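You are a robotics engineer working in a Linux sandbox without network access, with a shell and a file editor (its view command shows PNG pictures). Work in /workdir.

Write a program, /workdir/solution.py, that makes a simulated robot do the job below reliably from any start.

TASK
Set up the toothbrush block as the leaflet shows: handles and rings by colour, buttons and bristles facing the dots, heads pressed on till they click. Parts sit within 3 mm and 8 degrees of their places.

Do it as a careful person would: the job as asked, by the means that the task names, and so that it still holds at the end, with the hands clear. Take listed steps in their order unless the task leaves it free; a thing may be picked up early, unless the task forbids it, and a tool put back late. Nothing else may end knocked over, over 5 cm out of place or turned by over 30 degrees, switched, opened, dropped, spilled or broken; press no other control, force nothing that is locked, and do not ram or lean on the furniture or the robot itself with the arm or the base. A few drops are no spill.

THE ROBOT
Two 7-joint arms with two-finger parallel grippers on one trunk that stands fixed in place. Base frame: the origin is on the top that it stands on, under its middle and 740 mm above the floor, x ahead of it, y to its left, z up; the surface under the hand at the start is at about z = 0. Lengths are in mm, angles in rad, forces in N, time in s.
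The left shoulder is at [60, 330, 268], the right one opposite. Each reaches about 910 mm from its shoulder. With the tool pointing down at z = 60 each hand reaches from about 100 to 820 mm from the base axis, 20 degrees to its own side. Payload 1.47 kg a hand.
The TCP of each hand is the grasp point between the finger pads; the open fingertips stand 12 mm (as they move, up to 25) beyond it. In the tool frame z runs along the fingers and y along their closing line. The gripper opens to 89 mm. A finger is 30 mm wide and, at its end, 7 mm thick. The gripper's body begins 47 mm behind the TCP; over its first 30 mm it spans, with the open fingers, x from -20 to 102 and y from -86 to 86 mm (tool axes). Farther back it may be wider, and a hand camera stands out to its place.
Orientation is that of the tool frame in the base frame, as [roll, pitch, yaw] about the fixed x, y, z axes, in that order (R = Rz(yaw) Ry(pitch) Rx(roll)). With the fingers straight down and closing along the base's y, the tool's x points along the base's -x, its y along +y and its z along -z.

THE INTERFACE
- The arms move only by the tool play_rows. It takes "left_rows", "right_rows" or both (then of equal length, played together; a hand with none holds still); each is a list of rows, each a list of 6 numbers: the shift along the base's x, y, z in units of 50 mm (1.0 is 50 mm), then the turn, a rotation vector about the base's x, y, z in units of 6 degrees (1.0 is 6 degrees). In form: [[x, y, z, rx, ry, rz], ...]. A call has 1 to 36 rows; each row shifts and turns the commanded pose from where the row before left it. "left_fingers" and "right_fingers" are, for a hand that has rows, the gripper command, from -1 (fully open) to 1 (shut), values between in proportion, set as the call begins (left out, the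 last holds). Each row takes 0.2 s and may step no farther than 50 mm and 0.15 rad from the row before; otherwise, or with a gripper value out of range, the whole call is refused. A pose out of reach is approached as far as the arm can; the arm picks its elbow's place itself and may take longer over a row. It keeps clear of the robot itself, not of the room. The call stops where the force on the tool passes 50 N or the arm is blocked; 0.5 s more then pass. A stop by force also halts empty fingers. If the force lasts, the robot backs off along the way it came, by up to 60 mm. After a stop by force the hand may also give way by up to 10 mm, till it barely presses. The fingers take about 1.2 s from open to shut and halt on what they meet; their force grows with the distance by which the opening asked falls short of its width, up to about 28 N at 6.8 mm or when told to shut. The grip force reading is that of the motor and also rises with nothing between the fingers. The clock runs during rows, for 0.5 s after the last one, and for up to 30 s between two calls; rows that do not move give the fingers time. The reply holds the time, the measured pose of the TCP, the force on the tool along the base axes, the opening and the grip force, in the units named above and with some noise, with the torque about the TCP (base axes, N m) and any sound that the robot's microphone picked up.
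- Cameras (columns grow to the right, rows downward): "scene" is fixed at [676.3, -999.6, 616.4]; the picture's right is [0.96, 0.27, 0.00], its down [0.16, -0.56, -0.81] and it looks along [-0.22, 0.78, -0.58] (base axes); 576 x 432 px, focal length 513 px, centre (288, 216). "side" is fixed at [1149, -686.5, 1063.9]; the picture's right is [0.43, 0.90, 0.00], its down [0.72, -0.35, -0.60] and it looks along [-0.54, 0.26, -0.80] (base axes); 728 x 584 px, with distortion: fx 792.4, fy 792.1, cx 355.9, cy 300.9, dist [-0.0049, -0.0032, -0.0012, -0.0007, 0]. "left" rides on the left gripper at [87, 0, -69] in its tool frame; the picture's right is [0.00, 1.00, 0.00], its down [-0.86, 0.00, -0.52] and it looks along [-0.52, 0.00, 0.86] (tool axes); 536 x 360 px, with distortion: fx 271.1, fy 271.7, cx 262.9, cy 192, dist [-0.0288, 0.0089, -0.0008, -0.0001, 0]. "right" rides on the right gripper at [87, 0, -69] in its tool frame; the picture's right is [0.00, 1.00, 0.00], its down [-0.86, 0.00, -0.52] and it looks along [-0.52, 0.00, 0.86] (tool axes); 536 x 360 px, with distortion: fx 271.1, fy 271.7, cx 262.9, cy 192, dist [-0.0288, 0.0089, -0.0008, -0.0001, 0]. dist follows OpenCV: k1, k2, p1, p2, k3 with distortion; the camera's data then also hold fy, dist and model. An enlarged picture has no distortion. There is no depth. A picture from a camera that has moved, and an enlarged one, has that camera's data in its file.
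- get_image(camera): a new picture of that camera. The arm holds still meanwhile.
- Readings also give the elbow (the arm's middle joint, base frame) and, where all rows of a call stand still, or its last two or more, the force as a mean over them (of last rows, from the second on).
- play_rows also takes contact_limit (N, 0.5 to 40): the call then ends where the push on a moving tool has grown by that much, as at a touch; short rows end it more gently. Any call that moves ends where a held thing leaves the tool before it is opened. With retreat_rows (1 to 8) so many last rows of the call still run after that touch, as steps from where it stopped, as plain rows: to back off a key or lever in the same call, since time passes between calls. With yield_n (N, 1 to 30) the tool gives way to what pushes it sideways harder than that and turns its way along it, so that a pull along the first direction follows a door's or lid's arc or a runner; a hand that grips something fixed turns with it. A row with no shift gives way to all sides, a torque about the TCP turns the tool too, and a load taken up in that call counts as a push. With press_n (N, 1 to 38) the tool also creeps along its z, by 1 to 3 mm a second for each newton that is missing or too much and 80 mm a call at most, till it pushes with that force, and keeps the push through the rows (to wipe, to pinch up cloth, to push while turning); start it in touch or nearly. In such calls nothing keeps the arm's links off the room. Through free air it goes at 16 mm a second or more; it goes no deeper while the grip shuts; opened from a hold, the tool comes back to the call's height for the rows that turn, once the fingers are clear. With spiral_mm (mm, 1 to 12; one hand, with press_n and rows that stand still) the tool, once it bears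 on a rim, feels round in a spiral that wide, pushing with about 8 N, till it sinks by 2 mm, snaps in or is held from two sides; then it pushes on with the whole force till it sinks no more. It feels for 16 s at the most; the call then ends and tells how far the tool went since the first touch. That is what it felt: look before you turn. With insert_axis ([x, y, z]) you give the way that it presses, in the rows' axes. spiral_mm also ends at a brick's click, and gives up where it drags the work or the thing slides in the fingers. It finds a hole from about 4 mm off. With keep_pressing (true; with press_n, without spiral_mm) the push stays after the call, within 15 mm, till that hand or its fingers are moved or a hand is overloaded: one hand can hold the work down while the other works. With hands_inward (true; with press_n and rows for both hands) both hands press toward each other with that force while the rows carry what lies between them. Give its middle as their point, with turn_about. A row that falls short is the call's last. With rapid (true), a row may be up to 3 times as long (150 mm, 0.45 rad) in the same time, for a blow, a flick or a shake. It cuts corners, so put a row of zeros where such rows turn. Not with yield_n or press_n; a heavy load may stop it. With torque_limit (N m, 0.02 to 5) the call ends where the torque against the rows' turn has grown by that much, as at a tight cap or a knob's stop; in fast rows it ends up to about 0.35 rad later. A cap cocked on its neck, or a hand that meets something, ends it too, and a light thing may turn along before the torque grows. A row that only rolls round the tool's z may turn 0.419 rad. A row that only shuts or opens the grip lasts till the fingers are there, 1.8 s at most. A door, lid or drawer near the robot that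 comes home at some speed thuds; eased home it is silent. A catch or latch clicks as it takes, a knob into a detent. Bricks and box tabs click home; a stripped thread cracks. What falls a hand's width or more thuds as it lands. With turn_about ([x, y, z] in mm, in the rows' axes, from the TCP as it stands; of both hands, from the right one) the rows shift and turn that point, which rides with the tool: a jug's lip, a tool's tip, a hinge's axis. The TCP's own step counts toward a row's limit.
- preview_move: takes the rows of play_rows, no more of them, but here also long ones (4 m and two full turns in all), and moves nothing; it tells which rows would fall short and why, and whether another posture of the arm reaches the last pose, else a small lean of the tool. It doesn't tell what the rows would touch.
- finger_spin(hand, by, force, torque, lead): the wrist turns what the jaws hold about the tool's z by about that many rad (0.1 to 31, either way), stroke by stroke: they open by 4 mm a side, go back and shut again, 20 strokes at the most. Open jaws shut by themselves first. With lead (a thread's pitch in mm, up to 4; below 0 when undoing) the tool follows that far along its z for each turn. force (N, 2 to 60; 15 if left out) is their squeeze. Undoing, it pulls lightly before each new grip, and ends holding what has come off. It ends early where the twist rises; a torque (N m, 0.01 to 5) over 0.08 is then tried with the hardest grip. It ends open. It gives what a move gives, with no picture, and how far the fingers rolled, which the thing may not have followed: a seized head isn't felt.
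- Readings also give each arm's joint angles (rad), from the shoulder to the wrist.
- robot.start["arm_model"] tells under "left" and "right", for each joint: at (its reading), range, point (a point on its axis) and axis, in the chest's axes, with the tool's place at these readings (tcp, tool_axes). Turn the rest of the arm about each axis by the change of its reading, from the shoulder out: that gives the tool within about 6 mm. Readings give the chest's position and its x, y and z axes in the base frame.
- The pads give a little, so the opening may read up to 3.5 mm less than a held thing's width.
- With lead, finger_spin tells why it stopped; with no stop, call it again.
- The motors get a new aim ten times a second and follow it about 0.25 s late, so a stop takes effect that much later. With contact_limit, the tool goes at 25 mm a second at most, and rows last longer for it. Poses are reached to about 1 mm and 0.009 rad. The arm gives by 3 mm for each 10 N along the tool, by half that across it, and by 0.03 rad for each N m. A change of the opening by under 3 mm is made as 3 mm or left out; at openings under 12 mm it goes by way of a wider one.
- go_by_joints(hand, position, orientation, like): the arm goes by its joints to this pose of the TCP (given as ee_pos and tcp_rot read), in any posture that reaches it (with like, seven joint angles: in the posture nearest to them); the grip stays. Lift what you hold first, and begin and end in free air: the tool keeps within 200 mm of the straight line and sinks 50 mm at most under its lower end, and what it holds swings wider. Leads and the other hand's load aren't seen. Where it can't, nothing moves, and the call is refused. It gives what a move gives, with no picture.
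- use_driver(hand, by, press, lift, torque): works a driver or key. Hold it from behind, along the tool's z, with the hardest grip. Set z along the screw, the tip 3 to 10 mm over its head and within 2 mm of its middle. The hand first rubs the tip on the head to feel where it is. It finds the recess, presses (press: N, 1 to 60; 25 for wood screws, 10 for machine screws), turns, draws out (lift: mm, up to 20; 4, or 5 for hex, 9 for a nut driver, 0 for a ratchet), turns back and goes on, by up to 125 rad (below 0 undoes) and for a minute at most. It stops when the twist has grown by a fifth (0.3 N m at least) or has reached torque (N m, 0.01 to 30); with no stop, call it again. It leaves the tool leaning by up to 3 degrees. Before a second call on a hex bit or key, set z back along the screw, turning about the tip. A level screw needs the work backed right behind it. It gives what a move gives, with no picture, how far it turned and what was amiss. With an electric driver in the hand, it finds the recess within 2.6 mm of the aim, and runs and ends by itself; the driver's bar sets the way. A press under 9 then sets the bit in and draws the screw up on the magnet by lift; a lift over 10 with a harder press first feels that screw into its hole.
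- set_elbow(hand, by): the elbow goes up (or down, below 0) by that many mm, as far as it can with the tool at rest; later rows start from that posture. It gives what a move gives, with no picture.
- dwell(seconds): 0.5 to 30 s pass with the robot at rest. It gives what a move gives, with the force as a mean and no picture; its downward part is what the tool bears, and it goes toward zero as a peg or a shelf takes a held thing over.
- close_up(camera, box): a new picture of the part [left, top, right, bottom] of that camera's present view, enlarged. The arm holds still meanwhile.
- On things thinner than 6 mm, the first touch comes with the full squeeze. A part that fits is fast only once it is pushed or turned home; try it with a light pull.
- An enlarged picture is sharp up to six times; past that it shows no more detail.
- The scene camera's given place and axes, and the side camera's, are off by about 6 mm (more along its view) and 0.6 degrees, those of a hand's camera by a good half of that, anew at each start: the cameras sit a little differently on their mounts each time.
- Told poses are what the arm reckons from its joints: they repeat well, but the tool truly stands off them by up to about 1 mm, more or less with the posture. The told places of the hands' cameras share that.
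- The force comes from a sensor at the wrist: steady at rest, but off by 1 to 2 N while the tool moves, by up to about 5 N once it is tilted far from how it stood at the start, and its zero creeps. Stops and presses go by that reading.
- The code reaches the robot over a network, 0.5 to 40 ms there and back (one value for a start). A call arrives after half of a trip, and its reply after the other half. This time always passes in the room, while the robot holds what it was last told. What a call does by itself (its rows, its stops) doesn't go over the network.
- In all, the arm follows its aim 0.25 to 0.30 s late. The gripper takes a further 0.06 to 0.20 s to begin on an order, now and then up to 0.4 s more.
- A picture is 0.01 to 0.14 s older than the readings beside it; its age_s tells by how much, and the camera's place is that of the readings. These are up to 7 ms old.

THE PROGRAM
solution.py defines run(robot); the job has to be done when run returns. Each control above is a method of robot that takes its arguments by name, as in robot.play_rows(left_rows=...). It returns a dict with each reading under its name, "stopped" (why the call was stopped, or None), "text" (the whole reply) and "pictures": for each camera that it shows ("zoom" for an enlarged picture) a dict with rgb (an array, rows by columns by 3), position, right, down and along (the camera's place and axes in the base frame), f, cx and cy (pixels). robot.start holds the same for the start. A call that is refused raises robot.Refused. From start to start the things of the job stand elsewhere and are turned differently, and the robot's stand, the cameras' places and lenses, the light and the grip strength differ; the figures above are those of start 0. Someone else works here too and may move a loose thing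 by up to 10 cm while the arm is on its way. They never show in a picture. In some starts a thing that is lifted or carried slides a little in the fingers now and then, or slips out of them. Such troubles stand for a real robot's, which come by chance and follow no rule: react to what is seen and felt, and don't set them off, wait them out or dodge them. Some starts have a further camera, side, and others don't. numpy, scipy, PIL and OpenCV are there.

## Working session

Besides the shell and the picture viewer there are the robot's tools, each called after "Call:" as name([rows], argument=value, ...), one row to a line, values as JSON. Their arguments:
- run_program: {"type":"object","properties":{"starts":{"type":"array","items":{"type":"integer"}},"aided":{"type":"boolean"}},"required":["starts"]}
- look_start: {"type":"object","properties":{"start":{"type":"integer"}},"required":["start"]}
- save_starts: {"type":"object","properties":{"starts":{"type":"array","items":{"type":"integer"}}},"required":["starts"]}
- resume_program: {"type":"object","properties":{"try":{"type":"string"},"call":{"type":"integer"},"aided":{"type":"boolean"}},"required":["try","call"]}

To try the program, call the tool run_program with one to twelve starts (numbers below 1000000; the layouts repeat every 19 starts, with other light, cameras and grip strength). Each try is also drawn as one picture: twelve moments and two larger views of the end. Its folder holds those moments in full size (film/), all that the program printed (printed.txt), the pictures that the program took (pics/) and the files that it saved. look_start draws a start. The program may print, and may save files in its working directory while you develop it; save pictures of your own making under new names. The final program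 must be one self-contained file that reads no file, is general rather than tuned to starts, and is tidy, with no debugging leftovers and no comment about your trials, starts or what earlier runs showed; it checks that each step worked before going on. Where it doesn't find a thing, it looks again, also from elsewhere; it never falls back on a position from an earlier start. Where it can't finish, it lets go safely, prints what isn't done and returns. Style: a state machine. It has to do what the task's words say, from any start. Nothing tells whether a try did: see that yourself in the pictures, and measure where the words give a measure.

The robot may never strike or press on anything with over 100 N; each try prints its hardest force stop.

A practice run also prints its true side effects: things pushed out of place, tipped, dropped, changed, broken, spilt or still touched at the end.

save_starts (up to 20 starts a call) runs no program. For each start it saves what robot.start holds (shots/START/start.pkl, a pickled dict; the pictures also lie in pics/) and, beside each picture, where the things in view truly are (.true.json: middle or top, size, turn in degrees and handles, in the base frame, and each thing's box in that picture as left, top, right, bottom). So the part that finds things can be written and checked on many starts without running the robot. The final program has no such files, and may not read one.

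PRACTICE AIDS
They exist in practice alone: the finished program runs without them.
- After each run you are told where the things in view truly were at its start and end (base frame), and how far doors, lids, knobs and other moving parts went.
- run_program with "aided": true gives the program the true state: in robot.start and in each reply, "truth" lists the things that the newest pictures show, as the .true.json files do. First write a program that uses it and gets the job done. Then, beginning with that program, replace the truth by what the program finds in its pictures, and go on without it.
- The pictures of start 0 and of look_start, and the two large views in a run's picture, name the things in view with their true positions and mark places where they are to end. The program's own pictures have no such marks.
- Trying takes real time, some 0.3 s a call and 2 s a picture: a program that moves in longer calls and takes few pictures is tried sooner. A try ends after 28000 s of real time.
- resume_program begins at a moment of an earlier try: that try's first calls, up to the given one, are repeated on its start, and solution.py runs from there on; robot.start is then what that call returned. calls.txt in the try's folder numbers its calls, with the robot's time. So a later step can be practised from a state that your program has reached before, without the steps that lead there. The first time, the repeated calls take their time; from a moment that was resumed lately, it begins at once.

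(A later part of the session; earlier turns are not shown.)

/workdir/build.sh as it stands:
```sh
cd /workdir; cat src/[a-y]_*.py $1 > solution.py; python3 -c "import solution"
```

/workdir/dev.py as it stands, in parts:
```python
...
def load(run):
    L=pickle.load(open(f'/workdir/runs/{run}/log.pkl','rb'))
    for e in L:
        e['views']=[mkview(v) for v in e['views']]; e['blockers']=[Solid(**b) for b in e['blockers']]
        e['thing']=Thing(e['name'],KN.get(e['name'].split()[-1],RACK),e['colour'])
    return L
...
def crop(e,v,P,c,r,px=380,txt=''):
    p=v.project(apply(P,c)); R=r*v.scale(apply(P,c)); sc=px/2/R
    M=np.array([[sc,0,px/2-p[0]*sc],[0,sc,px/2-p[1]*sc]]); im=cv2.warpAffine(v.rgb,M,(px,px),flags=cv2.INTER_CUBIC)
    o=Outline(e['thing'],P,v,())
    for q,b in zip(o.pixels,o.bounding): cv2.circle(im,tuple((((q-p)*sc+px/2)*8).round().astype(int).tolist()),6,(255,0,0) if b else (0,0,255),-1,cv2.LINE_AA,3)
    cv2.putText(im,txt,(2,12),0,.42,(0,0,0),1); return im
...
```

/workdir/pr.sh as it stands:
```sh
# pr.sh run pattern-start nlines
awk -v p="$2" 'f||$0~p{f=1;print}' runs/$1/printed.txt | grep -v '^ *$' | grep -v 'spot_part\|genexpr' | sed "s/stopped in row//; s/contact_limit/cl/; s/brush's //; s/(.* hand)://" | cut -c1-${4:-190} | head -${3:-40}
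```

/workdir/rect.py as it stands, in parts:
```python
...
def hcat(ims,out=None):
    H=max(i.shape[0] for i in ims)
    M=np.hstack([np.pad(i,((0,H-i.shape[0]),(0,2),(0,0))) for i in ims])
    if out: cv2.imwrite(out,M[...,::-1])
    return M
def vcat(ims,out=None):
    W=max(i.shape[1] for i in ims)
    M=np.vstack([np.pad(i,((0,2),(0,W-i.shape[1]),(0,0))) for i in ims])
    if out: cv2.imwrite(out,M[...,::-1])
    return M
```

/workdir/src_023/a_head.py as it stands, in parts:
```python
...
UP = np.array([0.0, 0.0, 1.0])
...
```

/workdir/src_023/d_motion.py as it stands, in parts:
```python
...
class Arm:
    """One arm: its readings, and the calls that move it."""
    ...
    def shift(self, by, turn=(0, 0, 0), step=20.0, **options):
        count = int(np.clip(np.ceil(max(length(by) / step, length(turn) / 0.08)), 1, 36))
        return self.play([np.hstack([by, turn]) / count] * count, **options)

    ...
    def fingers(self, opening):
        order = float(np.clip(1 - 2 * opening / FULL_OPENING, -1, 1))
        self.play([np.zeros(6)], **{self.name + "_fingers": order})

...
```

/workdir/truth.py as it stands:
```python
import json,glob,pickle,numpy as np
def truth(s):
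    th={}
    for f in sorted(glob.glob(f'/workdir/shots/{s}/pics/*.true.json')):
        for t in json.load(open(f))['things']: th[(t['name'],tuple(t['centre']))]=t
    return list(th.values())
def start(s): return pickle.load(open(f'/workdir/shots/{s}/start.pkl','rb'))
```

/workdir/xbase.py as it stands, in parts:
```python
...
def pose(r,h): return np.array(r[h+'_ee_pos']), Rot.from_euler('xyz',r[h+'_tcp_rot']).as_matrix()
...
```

Call:
run_program(starts=[26,33,21,24,29,31,20,22,30,42], aided=true)

```text
start 26: the program ran to its end; ended at 1084 s after 550 calls; force stops 0; side effects: none; picture: runs/025_start26/film.png
truly, at the start (base frame, mm): toothbrush block middle [306.0, 354.0, 15.0], turned 163.0 degrees; teal toothbrush handle middle [458.0, 477.0, 79.0], turned -99.0 degrees; teal marker ring middle [110.0, 61.0, 13.0], turned -131.0 degrees; brush cover middle [20.0, 189.0, 18.0], turned -1.0 degrees; pink toothbrush handle middle [500.0, 430.0, 79.0], turned -141.0 degrees; pink marker ring middle [42.0, 69.0, 9.0], turned -9.0 degrees; brush cover middle [314.0, -2.0, 18.0], turned 70.0 degrees; rinsing beaker middle [166.0, 241.0, 43.0], turned 147.0 degrees; mint toothpaste tube middle [360.0, 531.0, 65.0], turned 128.0 degrees; brush head middle [180.0, 167.0, 44.0], turned -165.0 degrees; brush head middle [144.0, 131.0, 44.0], turned -100.0 degrees; leaflet middle [594.0, 185.0, 133.0], turned -144.0 degrees
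truly, at the end (base frame, mm): toothbrush block middle [306.0, 354.0, 15.0], turned 163.0 degrees; teal toothbrush handle middle [400.0, 325.0, 86.0], turned 164.0 degrees; teal marker ring middle [401.0, 325.0, 142.0], turned -46.0 degrees; brush cover middle [340.0, 345.0, 198.0], turned 120.0 degrees; pink toothbrush handle middle [340.0, 344.0, 86.0], turned 162.0 degrees; pink marker ring middle [339.0, 345.0, 142.0], turned -157.0 degrees; brush cover middle [400.0, 325.0, 198.0], turned 130.0 degrees; rinsing beaker middle [222.0, 380.0, 50.0], turned -58.0 degrees; mint toothpaste tube middle [286.0, 361.0, 72.0], turned -17.0 degrees; brush head middle [340.0, 345.0, 179.0], turned 160.0 degrees; brush head middle [400.0, 326.0, 179.0], turned 164.0 degrees; leaflet middle [594.0, 185.0, 133.0], turned -144.0 degrees

start 33: the program ran to its end; ended at 1121 s after 592 calls; force stops 1, the hardest at 50 N; side effects: none; picture: runs/025_start33/film.png
truly, at the start (base frame, mm): toothbrush block middle [322.0, -157.0, 15.0], turned -164.0 degrees; teal toothbrush handle middle [275.0, -23.0, 79.0], turned -44.0 degrees; teal marker ring middle [415.0, -467.0, 3.0], turned 106.0 degrees; brush cover middle [523.0, -550.0, 18.0], turned 69.0 degrees; pink toothbrush handle middle [159.0, -4.0, 79.0], turned -45.0 degrees; pink marker ring middle [559.0, -502.0, 13.0], turned -48.0 degrees; brush cover middle [483.0, -249.0, 18.0], turned -171.0 degrees; rinsing beaker middle [548.0, -319.0, 43.0], turned 64.0 degrees; mint toothpaste tube middle [63.0, -219.0, 65.0], turned -154.0 degrees; brush head middle [470.0, -385.0, 44.0], turned -75.0 degrees; brush head middle [506.0, -421.0, 44.0], turned -10.0 degrees; leaflet middle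 [621.0, -31.0, 133.0], turned -41.0 degrees
truly, at the end (base frame, mm): toothbrush block middle [322.0, -157.0, 15.0], turned -164.0 degrees; teal toothbrush handle middle [416.0, -130.0, 86.0], turned -164.0 degrees; teal marker ring middle [417.0, -129.0, 142.0], turned 141.0 degrees; brush cover middle [416.0, -129.0, 199.0], turned 113.0 degrees; pink toothbrush handle middle [356.0, -147.0, 86.0], turned -164.0 degrees; pink marker ring middle [357.0, -146.0, 142.0], turned 138.0 degrees; brush cover middle [356.0, -147.0, 199.0], turned 126.0 degrees; rinsing beaker middle [237.0, -182.0, 50.0], turned -129.0 degrees; mint toothpaste tube middle [300.0, -163.0, 72.0], turned 16.0 degrees; brush head middle [416.0, -129.0, 179.0], turned -164.0 degrees; brush head middle [356.0, -146.0, 179.0], turned -166.0 degrees; leaflet middle [621.0, -31.0, 133.0], turned -41.0 degrees

start 21: the program ran to its end; ended at 946 s after 506 calls; force stops 0; side effects: none; picture: runs/025_start21/film.png
truly, at the start (base frame, mm): toothbrush block middle [343.0, -193.0, 15.0], turned -180.0 degrees; teal toothbrush handle middle [98.0, -128.0, 79.0], turned -3.0 degrees; teal marker ring middle [532.0, -468.0, 13.0], turned 27.0 degrees; brush cover middle [570.0, -228.0, 18.0], turned 7.0 degrees; pink toothbrush handle middle [109.0, 20.0, 79.0], turned -82.0 degrees; pink marker ring middle [564.0, -369.0, 3.0], turned -98.0 degrees; brush cover middle [476.0, -497.0, 18.0], turned -110.0 degrees; rinsing beaker middle [321.0, -454.0, 43.0], turned -107.0 degrees; mint toothpaste tube middle [188.0, -106.0, 65.0], turned 91.0 degrees; brush head middle [434.0, -350.0, 44.0], turned -75.0 degrees; brush head middle [470.0, -386.0, 44.0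], turned -10.0 degrees; leaflet middle [577.0, 20.0, 133.0], turned -54.0 degrees
truly, at the end (base frame, mm): toothbrush block middle [343.0, -193.0, 15.0], turned -180.0 degrees; teal toothbrush handle middle [442.0, -192.0, 86.0], turned -179.0 degrees; teal marker ring middle [441.0, -192.0, 142.0], turned 169.0 degrees; brush cover middle [380.0, -192.0, 198.0], turned 45.0 degrees; pink toothbrush handle middle [380.0, -192.0, 86.0], turned -179.0 degrees; pink marker ring middle [380.0, -192.0, 142.0], turned -77.0 degrees; brush cover middle [442.0, -191.0, 199.0], turned -50.0 degrees; rinsing beaker middle [256.0, -192.0, 50.0], turned 75.0 degrees; mint toothpaste tube middle [321.0, -193.0, 72.0], turned -180.0 degrees; brush head middle [380.0, -191.0, 179.0], turned 178.0 degrees; brush head middle [442.0, -191.0, 179.0], turned 180.0 degrees; leaflet middle [577.0, 20.0, 133.0], turned -54.0 degrees

start 24: the program ran to its end; ended at 1042 s after 554 calls; force stops 0; side effects: none; picture: runs/025_start24/film.png
truly, at the start (base frame, mm): toothbrush block middle [301.0, -307.0, 15.0], turned 40.0 degrees; teal toothbrush handle middle [159.0, -174.0, 79.0], turned 15.0 degrees; teal marker ring middle [552.0, -552.0, 13.0], turned -130.0 degrees; brush cover middle [338.0, -413.0, 18.0], turned 97.0 degrees; pink toothbrush handle middle [95.0, -132.0, 79.0], turned -83.0 degrees; pink marker ring middle [412.0, -684.0, 3.0], turned 116.0 degrees; brush cover middle [698.0, -366.0, 18.0], turned 32.0 degrees; rinsing beaker middle [577.0, -690.0, 43.0], turned 63.0 degrees; mint toothpaste tube middle [261.0, -92.0, 65.0], turned -59.0 degrees; brush head middle [470.0, -456.0, 44.0], turned -75.0 degrees; brush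 head middle [506.0, -492.0, 44.0], turned -10.0 degrees; leaflet middle [532.0, -91.0, 133.0], turned -62.0 degrees
truly, at the end (base frame, mm): toothbrush block middle [301.0, -307.0, 15.0], turned 40.0 degrees; teal toothbrush handle middle [226.0, -369.0, 86.0], turned 39.0 degrees; teal marker ring middle [226.0, -369.0, 142.0], turned -73.0 degrees; brush cover middle [274.0, -329.0, 198.0], turned 134.0 degrees; pink toothbrush handle middle [274.0, -329.0, 86.0], turned 43.0 degrees; pink marker ring middle [275.0, -330.0, 142.0], turned 159.0 degrees; brush cover middle [226.0, -369.0, 198.0], turned 150.0 degrees; rinsing beaker middle [369.0, -251.0, 50.0], turned 139.0 degrees; mint toothpaste tube middle [318.0, -292.0, 72.0], turned -140.0 degrees; brush head middle [275.0, -330.0, 179.0], turned 37.0 degrees; brush head middle [227.0, -370.0, 179.0], turned 39.0 degrees; leaflet middle [532.0, -91.0, 133.0], turned -62.0 degrees

start 29: the program ran to its end; ended at 1007 s after 522 calls; force stops 0; side effects: none; picture: runs/025_start29/film.png
truly, at the start (base frame, mm): toothbrush block middle [397.0, -308.0, 15.0], turned -3.0 degrees; teal toothbrush handle middle [194.0, -132.0, 79.0], turned -44.0 degrees; teal marker ring middle [577.0, -473.0, 13.0], turned -41.0 degrees; brush cover middle [526.0, -551.0, 18.0], turned 57.0 degrees; pink toothbrush handle middle [103.0, -102.0, 79.0], turned -89.0 degrees; pink marker ring middle [584.0, -625.0, 3.0], turned -52.0 degrees; brush cover middle [789.0, -516.0, 18.0], turned 98.0 degrees; rinsing beaker middle [692.0, -497.0, 43.0], turned 35.0 degrees; mint toothpaste tube middle [396.0, -77.0, 65.0], turned -98.0 degrees; brush head middle [505.0, -421.0, 44.0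], turned -75.0 degrees; brush head middle [541.0, -457.0, 44.0], turned -10.0 degrees; leaflet middle [612.0, -60.0, 133.0], turned -50.0 degrees
truly, at the end (base frame, mm): toothbrush block middle [397.0, -308.0, 15.0], turned -3.0 degrees; teal toothbrush handle middle [299.0, -304.0, 86.0], turned -4.0 degrees; teal marker ring middle [299.0, -304.0, 142.0], turned -136.0 degrees; brush cover middle [299.0, -303.0, 198.0], turned 92.0 degrees; pink toothbrush handle middle [361.0, -307.0, 86.0], turned -5.0 degrees; pink marker ring middle [361.0, -307.0, 142.0], turned -18.0 degrees; brush cover middle [361.0, -307.0, 198.0], turned 122.0 degrees; rinsing beaker middle [485.0, -312.0, 50.0], turned 42.0 degrees; mint toothpaste tube middle [418.0, -309.0, 72.0], turned 178.0 degrees; brush head middle [361.0, -308.0, 179.0], turned -4.0 degrees; brush head middle [299.0, -305.0, 179.0], turned -5.0 degrees; leaflet middle [612.0, -60.0, 133.0], turned -50.0 degrees

start 31: the program ran to its end; ended at 3162 s after 1124 calls; force stops 0; side effects: none; picture: runs/025_start31/film.png
truly, at the start (base frame, mm): toothbrush block middle [352.0, -176.0, 15.0], turned -110.0 degrees; teal toothbrush handle middle [177.0, -137.0, 79.0], turned -28.0 degrees; teal marker ring middle [391.0, -420.0, 3.0], turned 25.0 degrees; brush cover middle [552.0, -240.0, 18.0], turned -154.0 degrees; pink toothbrush handle middle [125.0, 20.0, 79.0], turned -84.0 degrees; pink marker ring middle [598.0, -481.0, 13.0], turned -154.0 degrees; brush cover middle [285.0, -352.0, 18.0], turned -150.0 degrees; rinsing beaker middle [757.0, -433.0, 43.0], turned 54.0 degrees; mint toothpaste tube middle [112.0, -50.0, 65.0], turned -50.0 degrees; brush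 head middle [470.0, -385.0, 44.0], turned -75.0 degrees; brush head middle [506.0, -421.0, 44.0], turned -10.0 degrees; leaflet middle [584.0, 14.0, 133.0], turned -47.0 degrees
truly, at the end (base frame, mm): toothbrush block middle [353.0, -218.0, 15.0], turned -116.0 degrees; teal toothbrush handle middle [396.0, -131.0, 86.0], turned 3.0 degrees; brush cover middle [552.0, -241.0, 18.0], turned -154.0 degrees; pink toothbrush handle middle [330.0, -197.0, 91.0], turned -111.0 degrees; pink marker ring middle [298.0, -206.0, 137.0], turned 70.0 degrees; brush cover middle [285.0, -352.0, 18.0], turned -150.0 degrees; rinsing beaker middle [757.0, -433.0, 43.0], turned 54.0 degrees; mint toothpaste tube middle [112.0, -50.0, 65.0], turned -50.0 degrees; brush head middle [277.0, -212.0, 168.0], turned -91.0 degrees; brush head middle [396.0, -132.0, 180.0], turned 3.0 degrees

start 20: the program ran to its end; ended at 2307 s after 1272 calls; force stops 0; side effects: none; picture: runs/025_start20/film.png
truly, at the start (base frame, mm): toothbrush block middle [262.0, 82.0, 15.0], turned -129.0 degrees; teal toothbrush handle middle [165.0, 242.0, 79.0], turned -33.0 degrees; teal marker ring middle [83.0, -179.0, 3.0], turned -155.0 degrees; brush cover middle [390.0, -181.0, 18.0], turned -14.0 degrees; pink toothbrush handle middle [308.0, 378.0, 79.0], turned -91.0 degrees; pink marker ring middle [143.0, -188.0, 3.0], turned 36.0 degrees; brush cover middle [243.0, -425.0, 18.0], turned -105.0 degrees; rinsing beaker middle [310.0, -330.0, 43.0], turned -100.0 degrees; mint toothpaste tube middle [259.0, 316.0, 65.0], turned 90.0 degrees; brush head middle [209.0, -155.0, 44.0], turned -120.0 degrees; brush head middle [209.0, -206.0, 44.0],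 turned -55.0 degrees; leaflet middle [558.0, 59.0, 133.0], turned -92.0 degrees
truly, at the end (base frame, mm): toothbrush block middle [262.0, 82.0, 15.0], turned -129.0 degrees; teal toothbrush handle middle [324.0, 159.0, 86.0], turned -128.0 degrees; teal marker ring middle [325.0, 159.0, 142.0], turned 75.0 degrees; brush cover middle [383.0, -106.0, 18.0], turned -13.0 degrees; pink toothbrush handle middle [285.0, 111.0, 86.0], turned -129.0 degrees; pink marker ring middle [285.0, 111.0, 142.0], turned -22.0 degrees; brush cover middle [243.0, -425.0, 18.0], turned -105.0 degrees; rinsing beaker middle [310.0, -330.0, 43.0], turned -100.0 degrees; mint toothpaste tube middle [259.0, 316.0, 65.0], turned 90.0 degrees; brush head middle [284.0, 111.0, 179.0], turned -128.0 degrees; brush head middle [324.0, 159.0, 179.0], turned -128.0 degrees; leaflet middle [558.0, 59.0, 133.0], turned -92.0 degrees

start 22: the program ran to its end; ended at 1192 s after 621 calls; force stops 0; side effects: none; picture: runs/025_start22/film.png
truly, at the start (base frame, mm): toothbrush block middle [319.0, 182.0, 15.0], turned -112.0 degrees; teal toothbrush handle middle [193.0, 241.0, 79.0], turned -64.0 degrees; teal marker ring middle [90.0, -165.0, 3.0], turned -118.0 degrees; brush cover middle [435.0, -113.0, 18.0], turned -118.0 degrees; pink toothbrush handle middle [227.0, 396.0, 79.0], turned -112.0 degrees; pink marker ring middle [100.0, -214.0, 3.0], turned 7.0 degrees; brush cover middle [321.0, -311.0, 18.0], turned 176.0 degrees; rinsing beaker middle [157.0, 43.0, 43.0], turned 35.0 degrees; mint toothpaste tube middle [241.0, 455.0, 65.0], turned -104.0 degrees; brush head middle [209.0, -55.0, 44.0], turned -120.0 degrees; brush head middle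 [209.0, -106.0, 44.0], turned -55.0 degrees; leaflet middle [554.0, 268.0, 133.0], turned -88.0 degrees
truly, at the end (base frame, mm): toothbrush block middle [319.0, 182.0, 15.0], turned -112.0 degrees; teal toothbrush handle middle [356.0, 273.0, 86.0], turned -115.0 degrees; teal marker ring middle [356.0, 273.0, 142.0], turned 167.0 degrees; brush cover middle [333.0, 216.0, 198.0], turned -70.0 degrees; pink toothbrush handle middle [333.0, 216.0, 86.0], turned -111.0 degrees; pink marker ring middle [333.0, 215.0, 142.0], turned -77.0 degrees; brush cover middle [355.0, 273.0, 198.0], turned -68.0 degrees; rinsing beaker middle [286.0, 101.0, 50.0], turned -18.0 degrees; mint toothpaste tube middle [311.0, 162.0, 72.0], turned 68.0 degrees; brush head middle [333.0, 216.0, 179.0], turned -112.0 degrees; brush head middle [355.0, 273.0, 179.0], turned -114.0 degrees; leaflet middle [554.0, 268.0, 133.0], turned -88.0 degrees

start 30: the program ran to its end; ended at 1033 s after 540 calls; force stops 0; side effects: none; picture: runs/025_start30/film.png
truly, at the start (base frame, mm): toothbrush block middle [287.0, -203.0, 15.0], turned 152.0 degrees; teal toothbrush handle middle [187.0, 9.0, 79.0], turned -38.0 degrees; teal marker ring middle [460.0, -378.0, 3.0], turned 173.0 degrees; brush cover middle [665.0, -324.0, 18.0], turned 59.0 degrees; pink toothbrush handle middle [95.0, -15.0, 79.0], turned -82.0 degrees; pink marker ring middle [368.0, -532.0, 3.0], turned -34.0 degrees; brush cover middle [492.0, -211.0, 18.0], turned -147.0 degrees; rinsing beaker middle [265.0, -455.0, 43.0], turned 56.0 degrees; mint toothpaste tube middle [125.0, 122.0, 65.0], turned -117.0 degrees; brush head middle [399.0, -385.0, 44.0], turned -75.0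 degrees; brush head middle [435.0, -421.0, 44.0], turned -10.0 degrees; leaflet middle [510.0, -30.0, 133.0], turned -46.0 degrees
truly, at the end (base frame, mm): toothbrush block middle [287.0, -203.0, 15.0], turned 152.0 degrees; teal toothbrush handle middle [374.0, -249.0, 86.0], turned 153.0 degrees; teal marker ring middle [375.0, -249.0, 142.0], turned -33.0 degrees; brush cover middle [319.0, -220.0, 198.0], turned 58.0 degrees; pink toothbrush handle middle [319.0, -220.0, 86.0], turned 151.0 degrees; pink marker ring middle [319.0, -220.0, 142.0], turned 13.0 degrees; brush cover middle [374.0, -249.0, 199.0], turned -35.0 degrees; rinsing beaker middle [208.0, -161.0, 50.0], turned -123.0 degrees; mint toothpaste tube middle [268.0, -193.0, 72.0], turned -27.0 degrees; brush head middle [319.0, -219.0, 179.0], turned 150.0 degrees; brush head middle [374.0, -248.0, 179.0], turned 152.0 degrees; leaflet middle [510.0, -30.0, 133.0], turned -46.0 degrees

start 42: the program ran to its end; ended at 1066 s after 563 calls; force stops 0; side effects: none; picture: runs/025_start42/film.png
truly, at the start (base frame, mm): toothbrush block middle [348.0, 162.0, 15.0], turned 167.0 degrees; teal toothbrush handle middle [421.0, 325.0, 79.0], turned -98.0 degrees; teal marker ring middle [70.0, 189.0, 3.0], turned 128.0 degrees; brush cover middle [184.0, -7.0, 18.0], turned -149.0 degrees; pink toothbrush handle middle [526.0, 268.0, 79.0], turned -159.0 degrees; pink marker ring middle [121.0, -45.0, 3.0], turned -65.0 degrees; brush cover middle [281.0, -11.0, 18.0], turned 94.0 degrees; rinsing beaker middle [108.0, -129.0, 43.0], turned 15.0 degrees; mint toothpaste tube middle [300.0, 428.0, 65.0], turned 30.0 degrees; brush head middle [180.0,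 96.0, 44.0], turned -165.0 degrees; brush head middle [144.0, 60.0, 44.0], turned -100.0 degrees; leaflet middle [555.0, -2.0, 133.0], turned -137.0 degrees
truly, at the end (base frame, mm): toothbrush block middle [348.0, 162.0, 15.0], turned 167.0 degrees; teal toothbrush handle middle [444.0, 140.0, 86.0], turned 167.0 degrees; teal marker ring middle [443.0, 140.0, 142.0], turned -170.0 degrees; brush cover middle [383.0, 153.0, 198.0], turned -104.0 degrees; pink toothbrush handle middle [383.0, 154.0, 86.0], turned 168.0 degrees; pink marker ring middle [383.0, 154.0, 142.0], turned -129.0 degrees; brush cover middle [444.0, 140.0, 198.0], turned 142.0 degrees; rinsing beaker middle [261.0, 182.0, 50.0], turned -178.0 degrees; mint toothpaste tube middle [327.0, 168.0, 72.0], turned 169.0 degrees; brush head middle [383.0, 154.0, 179.0], turned 164.0 degrees; brush head middle [444.0, 141.0, 179.0], turned 168.0 degrees; leaflet middle [555.0, -2.0, 133.0], turned -137.0 degrees
```

```bash
cd /workdir; python3 dg.py '025_*' | sed 's/\[[-0-9. ]*\]//g; s/#[0-9]*//g; s/  */ /g' | cut -c1-420; grep -n -B4 -A3 '50 N\|passed' runs/025_start33/printed.txt | cut -c1-200 | head -20
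```

```text
== runs/025_start20
| teha L2.5/24 y0.6 | piha L0.9/0 y-0.3 PLAN | piha L1.9/0 y0.3 | teri L5.0/24 | piri R4.8/24 
 !PLACE: the pink ring does not go into its seat
 | piri R6.0/24 
 !PLACE: the pink handle is not where it was expected
 y0.0 PLAN | piha L2.0/0 y-0.2 | piri R4.9/24 | tehe L3.6/12 y-0.0/0.6 PRESS snap@ y-1.0/0.9 | pihe R3.1/0 y-0.6/-0.2 PRESS snap27 y0.6/-0.1 | teco R0.8/0 
 !PICK: the teal cover is not where it was expected
 | teco 
 !PLAN: there is no way to take the teal cover
 | teco 
 !PLAN: there is no way to take the teal cover
 | teco 
 !PLAN: there is no way to take the teal cover
 | teco 
 !PLAN: there is no way to take the teal cover
 !Not done: teal cover, pink cover, tube, beaker
== runs/025_start21
| teha R1.3/0 y0.1 | piha R2.6/12 y1.0 | teri R2.1/0 | piri R1.2/0 | tehe R2.3/0 snap@ y0.2/0.8 | pihe R2.2/0 y-2.3/1.0 PRESS snap27 y-2.5/1.3 | teco R0.8/0 | pico R0.8/0 | tu R2.9/12 y-0.4 | be R1.1/0 
 !The block is set up.
== runs/025_start22
| teha L1.6/12 y-0.6 | piha L2.3/12 y0.3 | teri L4.5/24 | piri R5.1/35 | tehe L2.2/0 y-2.5/-0.6 PRESS snap27 y-1.6/-2.2 | pihe L2.2/0 y0.2/0.3 PRESS snap27 y0.7/0.2 | teco R1.6/12 | pico L0.9/0 
 !PICK: the pink cover is not where it was expected
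 | pico R0.8/0 | tu L2.2/12 y-0.3 | be L0.9/0 
 !The block is set up.
== runs/025_start24
| teha R1.6/12 y-0.6 | piha R2.9/12 y-0.8 | teri R2.9/0 | piri R1.2/0 | tehe R2.2/0 y-0.2/-0.6 PRESS snap27 y-0.6/-0.6 | pihe R2.2/0 y-5.7/-0.8 PRESS snap27 y-5.7/-0.4 TURN | pihe R0.8/0 y-2.9/3.3 | teco R1.6/12 | pico R1.5/12 | tu R2.3/12 y-0.1 | be R0.9/0 
 !The block is set up.
== runs/025_start26
| teha L0.9/0 y1.5 | piha L0.8/0 y0.5 | teri L3.1/0 | piri L15.2/10RELAY | piri L1.2/0 | tehe L3.4/12 y0.5/1.5 PRESS snap27 y0.2/1.4 | pihe L3.1/12 y-2.7/0.5 PRESS snap20 y-2.5/-1.7 | teco L0.8/0 | pico L2.4/24 | tu L5.9/0 y-0.6 | be L6.9/45 
 !The block is set up.
== runs/025_start29
| teha R0.9/0 y-1.4 | piha R1.1/0 y-2.0 | teri R4.5/0 | piri R1.2/0 | tehe R2.2/0 y-2.5/-1.4 PRESS snap27 y-2.7/-1.5 | pihe R2.2/0 y-1.6/-2.0 PRESS snap@ y-0.7/-3.1 | teco R0.8/0 | pico R2.7/12 | tu R2.2/12 y0.0 | be R0.9/0 
 !The block is set up.
== runs/025_start30
| teha R0.9/0 y0.5 | piha R5.3/12 y-2.5 | teri R2.5/0 | piri R1.2/0 | tehe R2.2/0 y-0.4/0.5 PRESS snap27 y0.2/1.0 | pihe R2.3/0 y-1.9/-2.5 PRESS snap33 y-2.7/-1.9 | teco R1.1/0 | pico R0.8/0 | tu R2.4/12 y0.2 | be R0.9/0 
 !The block is set up.
== runs/025_start31
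| teha R0.9/0 y-1.0 | piha R1.1/0 y-1.7 | teri R1.3/0 | piri R1.4/0 | tehe R2.6/0 y-2.5/-1.0 PRESS snap33 y-1.9/1.0 | pihe R2.3/0 snap@ thud@ 
 !MEASURE: the pink head is not where it was expected
 !MEASURE: the pink handle is not where it was expected
 | piha L13.1/90RELAY 
 !PLACE: the left hand did not get to its goal (stopped in row 8 (left hand): the force on the tool changed by as much as was asked; the commanded pose now lies on the row'
 thud, thud@ 
 !RECOVER: the left hand did not get to its goal (stopped in row 8 (left hand): the force on the tool changed by as much as was asked; the commanded pose now lies on the ro
 !RECOVER: the left hand did not get to its goal (None)
 !REVIEW: the block is not where it was expected
 | piha R11.4/55 y-0.3 
 !MEASURE: the pink ring is not where it was expected
 !Not done: teal handle, pink handle, teal ring, pink ring, teal head, pink head, teal cover, pink cover, tube, beaker
== runs/025_start33
| teha R0.9/0 y-0.0 | piha R0.9/0 y-0.9 | teri R1.2/0 | piri R2.1/0 | tehe R2.2/0 y-1.4/-0.0 PRESS snap20 y-1.3/0.3 | pihe R2.4/0 y-4.9/-0.9 PRESS snap33 y-2.0/1.0 
 !MEASURE: the teal cover is not where it was expected
 | teco R0.8/0 | pico R0.9/0 | tu R7.9/24 y0.3 | be R1.3/0 
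 !The block is set up.
== runs/025_start42
| teha L0.9/0 y1.5 | piha L0.8/0 y-0.5 | teri L4.1/24 | piri L3.0/12 | tehe L2.5/0 y4.2/1.5 PRESS snap20 y4.3/4.5 TURN | tehe L0.8/0 y0.1/0.1 | pihe L2.3/0 y-2.9/-0.5 PRESS snap27 y-3.9/0.1 | teco L0.8/0 | pico L0.8/0 | tu L3.3/12 y1.7 | be L1.4/0 
 !The block is set up.
171-    #339 g {'press_n': 20} [358.6, -145.3, 171.5] F [0.4, -0.4, 20.6] w 31.9  
172-    #343 press {'contact_limit': 3} [357.1, -146.7, 172.3] F [0.2, -0.8, 2.1] w 31.9 stopped in row 3 (right hand): TOUCH 
173-    #344 g {'press_n': 27} [363.1, -143.2, 171.0] F [-0.2, -0.9, 26.6] w 31.9  
174-    #349 press {'contact_limit': 3} [356.4, -145.6, 171.4] F [0.0, -0.7, 2.6] w 31.9 stopped in row 3 (right hand): TOUCH 
175:    #350 g {'press_n': 33} [361.6, -142.2, 166.6] F [-0.1, -0.8, 3.4] w 31.9 stopped in row 8 (right hand): the force on the tool passed its limit at 50 N (the readings are from after the stop) {'
176:    #351 press  [361.3, -142.0, 168.4] F [0.1, -0.6, -0.4] w 31.9  {'stops so far': '1, the hardest at 50 N'}
177:    #352 let_go  [361.4, -141.9, 168.8] F [0.1, -0.6, -0.5] w 31.9  {'stops so far': '1, the hardest at 50 N'}
178:    #353 let_go  [361.3, -142.1, 194.3] F [0.2, -0.6, -0.4] w 31.9  {'stops so far': '1, the hardest at 50 N'}
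179:    #354 let_go  [361.1, -142.4, 264.7] F [0.4, -0.5, -0.6] w 31.9  {'stops so far': '1, the hardest at 50 N'}
180:    #355 let_go  [361.3, -142.3, 264.6] F [0.1, -0.6, -0.6] w 88.7  {'stops so far': '1, the hardest at 50 N'}
181-MEASURE pink brush's head #355 1181s
182:    #356 <genexpr>  [327.7, -147.4, 280.9] F [0.6, -0.5, -0.3] w 88.7  {'stops so far': '1, the hardest at 50 N'}
183-  [101] #357 measure pink head 1 p0.59 s0.90 sh1.00 d 0.4 0.5 0.0 err 0.4 0.5 -0.2 y0.1 t0.4/0
184:    #358 <genexpr>  [384.7, -139.1, 281.2] F [0.3, -0.5, -0.4] w 88.7  {'stops so far': '1, the hardest at 50 N'}
185-  [102] #359 measure pink head 2 p0.52 s0.89 sh1.00 d -0.3 -0.2 0.7 err -0.0 0.2 0.5 y-0.1 t0.5/0
186:    #360 <genexpr>  [334.2, -108.3, 271.5] F [0.4, -0.6, -0.5] w 88.7  {'stops so far': '1, the hardest at 50 N'}
187:    #361 <genexpr>  [334.5, -107.8, 210.8] F [0.7, -0.4, -0.5] w 88.7  {'stops so far': '1, the hardest at 50 N'}
188-  [103] #362 measure pink handle 1 p1.00 s0.98 sh0.57 d -0.7 -0.2 0.0 err 0.4 0.8 0.0 y0.5 t0.4/0
189:    #363 <genexpr>  [334.3, -107.8, 271.0] F [0.4, -0.3, -0.6] w 88.7  {'stops so far': '1, the hardest at 50 N'}
190:    #364 <genexpr>  [367.3, -119.0, 271.7] F [0.1, -0.4, -0.6] w 88.7  {'stops so far': '1, the hardest at 50 N'}
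```

```bash
cd /workdir && sh pr.sh 025_start31 "MAKE_PLAN pink brush's head" 90 | grep -v 'confirm\|REVIEW\|RECOVER ' | cut -c1-170 | head -36; echo; sh pr.sh 025_start20 "MAKE_PLAN pink handle" 14 | cut -c1-150 | tail -9;  sh pr.sh 025_start20 "MAKE_PLAN pink ring" 22 | cut -c1-150
```

```text
MAKE_PLAN pink head #269 952s
  plan right 2.3 (9, 15, 5, 0, None, 9) lean 0 [-0.1 -0.2  0.   2.3 -0.   1.   0.3] [ 0.5 -0.4  0.   2.4 -0.   1.1  1.6] 
PICK pink head #269 953s
  [82] #272 touch_up pink head 1 p0.83 s0.80 sh1.00 d 0.2 -0.6 0.0 err 0.1 -1.0 0.3 y-0.7 t0.0/0
  [83] #274 touch_up pink head 1 p0.77 s0.87 sh1.00 d 0.1 -0.2 0.0 err 0.2 -1.2 0.3 y-0.7 t0.0/0
    #278 grasp  [471.5, -385.8, 38.5] F [0.0, 0.5, 0.0] w 14.7  
PLACE pink head #280 971s
  [84] #284 see_held pink head 2 p0.47 s0.88 sh0.54 d -0.1 0.2 -0.4 err 0.3 -1.1 0.7 y-0.6 t0.5/0
  [85] #284 see_load pink ring 2 p0.66 s0.57 sh1.00 d -0.0 0.1 0.0 err -0.7 -0.2 -0.5 y0.0 t0.0/0
  [86] #287 see_held pink head 2 p0.47 s0.92 sh0.54 d -0.5 -0.1 -0.4 err -0.4 -1.2 0.6 y-0.5 t0.7/0
  [87] #287 see_load pink ring 2 p0.67 s0.66 sh0.97 d 0.1 -0.2 0.0 err -0.6 -0.4 -0.5 y0.0 t0.0/0
    #288 insert {'cl': 4} [366.0, -142.1, 186.8] F [0.0, 0.1, -0.5] w 14.7  14  TOUCH 
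    #289 place {'cl': 18} [368.2, -141.4, 173.8] F [-1.2, -0.1, 0.8] w 14.7  22  TOUCH {'heard': 'snap'}
    #293 let_go  [368.5, -141.3, 264.5] F [-0.7, 0.1, -0.1] w 89.0  {'heard': 'thud'}
MEASURE pink head #293 1014s
  [88] #296 measure pink head 1 p0.23 s0.09 sh1.00 d 14.6 0.7 0.0 err -4.8 -57.8 0.7 y26.5 t2.2/0
MEASURE: the pink head is not where it was expected
SURVEY pink head #326 1057s
MEASURE pink head #333 1134s
  [104] #336 measure pink handle 1 p0.19 s0.20 sh0.84 d -0.9 -15.9 0.0 err -131.9 66.3 73.0 y104.7 t1.1/90
MEASURE: the pink handle is not where it was expected
SURVEY pink handle #359 1172s
MEASURE pink handle #363 1184s
  [115] #365 measure pink handle 1 p0.85 s0.82 sh1.00 d 0.9 0.4 -1.0 err -0.2 -0.2 0.5 y-45.4 t89.5/90
  [116] #367 measure pink handle 2 p0.85 s0.76 sh1.00 d 0.2 -0.1 0.0 err -0.0 -0.3 0.3 y-45.2 t89.8/90
MAKE_PLAN pink handle #367 1201s
  plan left 13.1 (85, 27, 8, -6, None, 9) lean 90 [0.9 0.8 0.  1.  0.1 1.2 1. ] [ 1.2 -0.1  0.   2.2  0.   1.   1.7] RELAY [ 160. -127.   14.]
PICK pink handle #379 1264s
  [117] #383 touch_up pink handle 1 p0.83 s0.76 sh1.00 d -0.1 0.7 0.0 err -0.2 0.3 0.3 y-45.7 t89.8/90
  [118] #385 touch_up pink handle 1 p0.85 s0.73 sh1.00 d 0.4 0.2 0.0 err 0.2 0.5 0.3 y-45.7 t89.8/90
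    #390 grasp  [506.7, -218.8, 29.1] F [-0.1, 0.1, -0.2] w 26.9  
PLACE pink handle #392 1280s
    #395 move {'cl': 8} [241.0, -79.7, 85.7] F [1.5, -0.9, 0.5] w 26.9  8  TOUCH 
PLACE: the left hand did not get to its goal  the force on the tool changed by as much as was asked; the commanded pose now lies on the row's line, as far along as the to
    #396 recover  [241.0, -80.2, 86.6] F [1.8, -1.0, -0.2] w 26.9  
    #397 recover  [240.3, -79.9, 269.6] F [0.0, -0.1, -1.6] w 26.9  {'heard': 'thud, thud'}

    #163 grasp  [308.1, 377.2, 113.9] F [0.3, -0.3, 0.1] w 26.9  
PLACE pink handle #165 764s
  [59] #170 see_held pink handle 2 p0.86 s0.71 sh0.84 d 0.8 0.2 2.4 err -0.6 -1.0 1.3 y-0.8 t0.6/1
  [60] #170 see_load block 2 p0.93 s0.91 sh0.33 d 0.2 -0.3 0.0 err 0.3 -0.7 -0.0 y0.3 t0.0/0
  [61] #173 see_held pink handle 2 p0.87 s0.66 sh0.81 d -0.3 -0.1 -2.6 err -0.3 -1.3 -0.3 y0.2 t0.6/1
  [62] #173 see_load block 2 p0.86 s0.81 sh0.28 d 0.2 0.2 0.0 err 0.5 -0.5 -0.0 y0.3 t0.0/0
    #176 insert {'cl': 4} [285.0, 109.5, 121.2] F [-0.1, -0.3, 0.4] w 26.9  29  TOUCH 
MEASURE pink handle #180 790s
  [63] #182 measure pink handle 1 p0.91 s0.98 sh0.87 d -0.6 1.2 0.0 err 0.7 0.0 0.1 y0.2 t0.6/0
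MAKE_PLAN pink ring #267 963s
  plan right 4.8 (4.3, 20, 1.7, 10, None, 5) lean 24 [ 1.4 -0.9  0.   2.8 -0.3  1.6 -0.6] [1.1 0.5 0.  1.4 0.  1.7 0. ] 
PICK pink ring #267 972s
  [85] #270 touch_up pink ring 1 p0.78 s0.87 sh1.00 d -0.6 0.3 0.0 err -0.3 -0.2 0.0 y-0.0 t0.0/0
  [86] #272 touch_up pink ring 1 p1.00 s0.86 sh1.00 d 0.0 -0.1 0.0 err -0.3 -0.2 0.0 y-0.0 t0.0/0
    #276 move {'cl': 3} [141.8, -188.1, 29.0] F [0.3, 0.6, 0.5] w 24.9  7  TOUCH 
    #277 grasp  [141.8, -188.2, 29.1] F [0.3, 0.0, 0.6] w 20.4  
PLACE pink ring #279 989s
  [87] #283 see_held pink ring 1 p1.00 s0.89 sh1.00 d -0.4 0.2 -0.7 err -0.8 -0.7 0.5 y0.0 t0.2/0
  [88] #283 see_load pink handle 1 p0.78 s0.85 sh0.47 d 0.9 1.7 0.0 err 0.9 2.2 3.0 y-0.4 t0.0/0
  [89] #285 see_held pink ring 1 p1.00 s0.86 sh1.00 d -0.2 0.1 0.4 err -0.7 -0.7 -0.2 y0.0 t0.4/0
  [90] #285 see_load pink handle 1 p0.80 s0.77 sh0.42 d 0.3 0.3 0.0 err 1.2 2.5 3.0 y-0.4 t0.0/0
    #291 insert {'cl': 4} [286.9, 113.4, 174.5] F [0.1, 0.0, 0.5] w 20.4  30  TOUCH 
  [91] #293 see_held pink ring 1 p0.88 s0.80 sh1.00 d 0.1 0.0 -0.0 err -0.3 -0.4 0.4 y0.0 t0.6/0
  [92] #293 see_load pink handle 1 p0.79 s0.48 sh0.33 d 1.2 1.5 0.0 err 1.4 4.0 3.0 y-0.4 t0.0/0
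    #299 insert {'cl': 4} [287.6, 115.0, 174.7] F [0.1, 0.0, 0.5] w 20.4  5  TOUCH 
  [93] #301 see_held pink ring 1 p0.90 s0.84 sh1.00 d 0.2 0.4 -0.0 err -0.6 0.3 -0.1 y0.0 t0.7/0
  [94] #301 see_load pink handle 1 p0.79 s0.48 sh0.33 d 0.8 1.3 0.0 err 2.2 4.3 3.0 y-0.4 t0.0/1
    #307 insert {'cl': 4} [289.2, 116.7, 174.9] F [0.1, 0.2, 0.3] w 20.4  6  TOUCH 
  [95] #309 see_held pink ring 1 p0.89 s0.83 sh1.00 d -0.1 -0.1 0.0 err -0.8 0.1 -0.3 y-0.0 t0.8/0
  [96] #309 see_load pink handle 1 p0.78 s0.52 sh0.33 d 1.8 1.8 0.0 err 3.0 5.1 3.0 y-0.4 t0.0/2
    #311 insert {'cl': 4} [289.9, 118.9, 175.0] F [0.0, 0.1, 0.6] w 20.4  6  TOUCH 
```

```bash
cd /workdir && sed -n 286,296p runs/025_start31/calls.txt; sh pr.sh 025_start20 "PICK: the teal brush" 60 | grep -v 'confirm\|REVIEW\|RECOVER ' | cut -c1-150 | head -12; grep 'spot_parts.*cover' runs/025_start20/printed.txt | tail -3; cat > x_exp.py <<'E'


def run(robot):
    arm=Arm(robot,'right')
    def say(t): print(t,arm.pose[:3,3],arm.opening,arm.reply['right_grip_force'],arm.reply['right_wrist_force'],arm.reply['stopped'],arm.reply.get('heard'))
    say('start'); robot.get_image(camera='right')
    arm.fingers(24); say('open'); robot.get_image(camera='right')
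    arm.shift(25*UP,step=4); say('up'); robot.get_image(camera='right')
    arm.shift(65*UP); say('up'); robot.get_image(camera='right')
    print(' '*3000)
E
sh build.sh x_exp.py
```

```text
286 575.8 s close_up
287 576.2 s close_up
288 581.0 s play_rows
289 585.9 s play_rows
290 586.8 s play_rows
291 588.8 s play_rows
292 590.1 s play_rows
293 591.9 s play_rows
294 594.5 s go_by_joints
295 595.4 s go_by_joints
296 595.7 s close_up
PICK: the teal cover is not where it was expected
SURVEY teal cover #774 1810s
MEASURE teal cover #777 1815s
  [205] #785 measure teal cover 1 p0.98 s0.68 sh1.00 d 1.9 -0.9 -0.0 err 2.4 -1.4 -0.0 y-0.0 t179.1/0
  [206] #787 measure teal cover 2 p0.99 s0.93 sh1.00 d -1.7 1.2 -3.3 err 1.0 -0.4 -3.3 y-0.0 t179.5/0
MAKE_PLAN teal cover #787 1828s
PLAN: there is no way to take the teal cover
SURVEY teal cover #825 1877s
MEASURE teal cover #825 1878s
  [218] #833 measure teal cover 1 p0.98 s0.92 sh1.00 d -0.0 -0.0 -0.0 err 0.7 -0.3 -3.3 y0.0 t179.5/0
  [219] #835 measure teal cover 2 p0.99 s0.94 sh1.00 d 0.1 0.1 0.1 err 1.0 -0.3 -3.3 y-0.0 t179.7/0
MAKE_PLAN teal cover #835 1888s
  [38] #71 spot_parts pink cover 1 p1.00 s0.71 sh0.92 d 1.4 2.5 0.6 err 0.3 -0.3 -4.5 y-0.0 t92.0/0
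  [137] #461 spot_parts pink cover 1 p1.00 s0.91 sh1.00 d -0.4 -1.6 -0.0 err 0.6 -0.6 -0.0 y-0.0 t0.0/0
  [204] #777 spot_parts teal cover 1 p0.87 s0.86 sh1.00 d -0.3 1.3 -0.0 err 0.5 -0.8 -0.0 y-0.0 t179.6/0
```

Call:
resume_program(try="025_start31", call=289)

```text
start 31: the program ran to its end; ended at 590 s after 7 calls; force stops 0; side effects: none; picture: runs/026_start31/film.png
truly, at the start (base frame, mm): toothbrush block middle [352.0, -176.0, 15.0], turned -110.0 degrees; teal toothbrush handle middle [177.0, -137.0, 79.0], turned -28.0 degrees; teal marker ring middle [391.0, -420.0, 3.0], turned 25.0 degrees; brush cover middle [552.0, -240.0, 18.0], turned -154.0 degrees; pink toothbrush handle middle [125.0, 20.0, 79.0], turned -84.0 degrees; pink marker ring middle [598.0, -481.0, 13.0], turned -154.0 degrees; brush cover middle [285.0, -352.0, 18.0], turned -150.0 degrees; rinsing beaker middle [757.0, -433.0, 43.0], turned 54.0 degrees; mint toothpaste tube middle [112.0, -50.0, 65.0], turned -50.0 degrees; brush head middle [470.0, -385.0, 44.0], turned -75.0 degrees; brush head middle [506.0, -421.0, 44.0], turned -10.0 degrees; leaflet middle [584.0, 14.0, 133.0], turned -47.0 degrees
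truly, at the end (base frame, mm): toothbrush block middle [352.0, -176.0, 15.0], turned -110.0 degrees; teal toothbrush handle middle [387.0, -84.0, 86.0], turned -109.0 degrees; teal marker ring middle [387.0, -84.0, 142.0], turned 8.0 degrees; brush cover middle [552.0, -240.0, 18.0], turned -154.0 degrees; pink toothbrush handle middle [451.0, -140.0, 34.0], turned -86.0 degrees; pink marker ring middle [505.0, -133.0, 21.0], turned -75.0 degrees; brush cover middle [285.0, -352.0, 18.0], turned -150.0 degrees; rinsing beaker middle [757.0, -433.0, 43.0], turned 54.0 degrees; mint toothpaste tube middle [112.0, -50.0, 65.0], turned -50.0 degrees; brush head middle [541.0, -129.0, 13.0], turned -88.0 degrees; brush head middle [386.0, -84.0, 179.0], turned -111.0 degrees; leaflet middle [584.0, 14.0, 133.0], turned -47.0 degrees
```

```bash
cd /workdir && cat runs/026_start31/printed.txt | grep -v '^ *$' | cut -c1-150; python3 -c "
from dev import *
fs=sorted(glob.glob('runs/026_start31/pics/*right.png'))[-4:]; ims=[cv2.imread(f)[...,::-1] for f in fs]; vcat([hcat(ims[:2]),hcat(ims[2:])],'pics/m.png')"
```

```text
start [ 368.2 -141.2  174. ] 14.7 27.4 [-1.2, -0.1, 0.8] stopped in row 22 (right hand): the force on the tool changed by as much as was asked; the co
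open [ 368.3 -141.1  174. ] 23.7 0.0 [-0.3, 0.9, -0.2] None None
up [ 368.7 -140.8  198.4] 23.7 0.1 [-0.4, 0.6, -1.4] None None
up [ 368.6 -141.1  264.3] 23.7 0.0 [0.1, 0.7, -0.7] None None
```

View /workdir/pics/m.png

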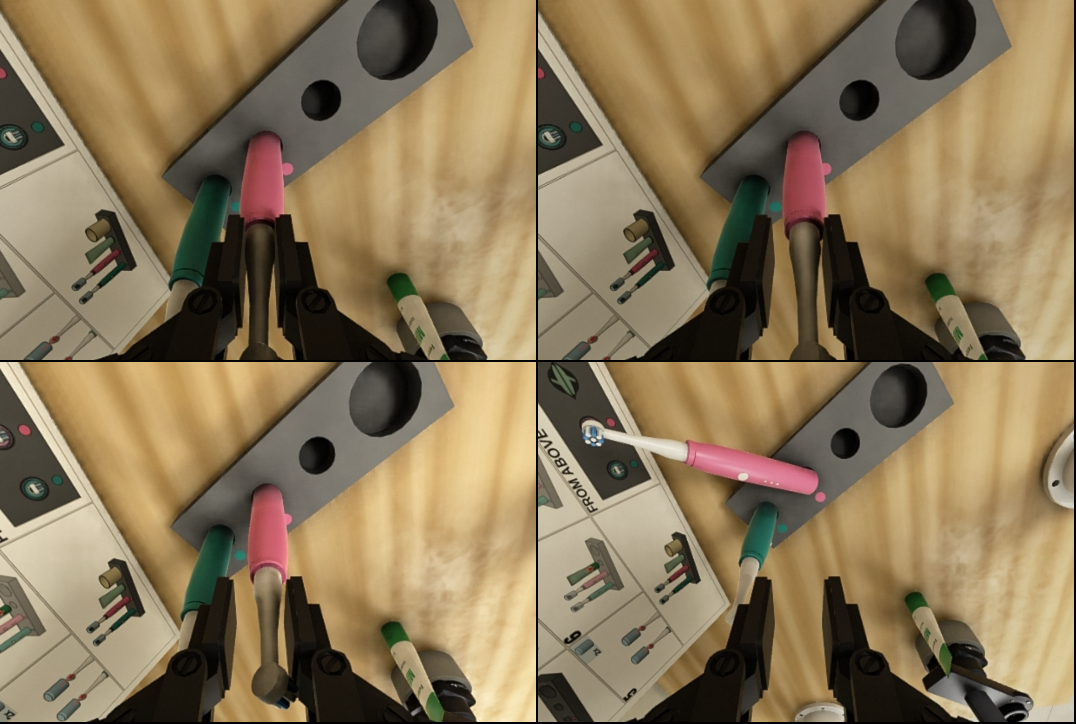

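```bash
cd /workdir && grep 'teal cover' runs/025_start33/printed.txt | head -7 | cut -c1-140; grep -n 'PLACE teal brush.s cover' runs/025_start21/printed.txt; python3 -c "
from dev import *
L=load('025_start20'); ims=[crop(L[i],v,L[i]['out'],(0,0,18),32,260,str(i)) for i in (38,204,206) for v in L[i]['views']]; vcat([hcat(ims)],'pics/m.png')"
```

```text
  [4] #23 spot_parts teal cover 1 p0.91 s0.84 sh1.00 d -0.7 3.2 0.0 err 0.3 0.2 0.0 y-0.0 t0.0/0
  [5] #24 spot_parts teal cover 1 p0.89 s0.88 sh1.00 d -1.3 -0.6 -0.0 err -0.3 1.4 -0.0 y-0.0 t0.0/0
  [105] #370 measure teal cover 1 p0.30 s0.03 sh0.91 d 16.0 -16.4 0.0 err -77.6 -9.3 -0.0 y-0.0 t1.5/0
  [116] #402 spot_parts teal cover 1 p1.00 s0.82 sh1.00 d -3.7 -0.9 -0.0 err 0.3 -0.9 -0.0 y-0.0 t0.0/0
  [117] #404 measure teal cover 1 p1.00 s0.95 sh1.00 d 0.3 0.6 -0.0 err 0.4 -0.2 -0.0 y0.0 t0.5/0
  [118] #407 measure teal cover 2 p1.00 s0.94 sh1.00 d -0.3 0.0 0.1 err 0.2 -0.2 0.1 y-0.0 t0.2/0
  [119] #410 touch_up teal cover 1 p0.89 s0.95 sh1.00 d 0.0 -0.0 0.0 err 0.3 -0.2 0.0 y-0.0 t0.0/0
167:PLACE teal brush's cover #330 1040s
```

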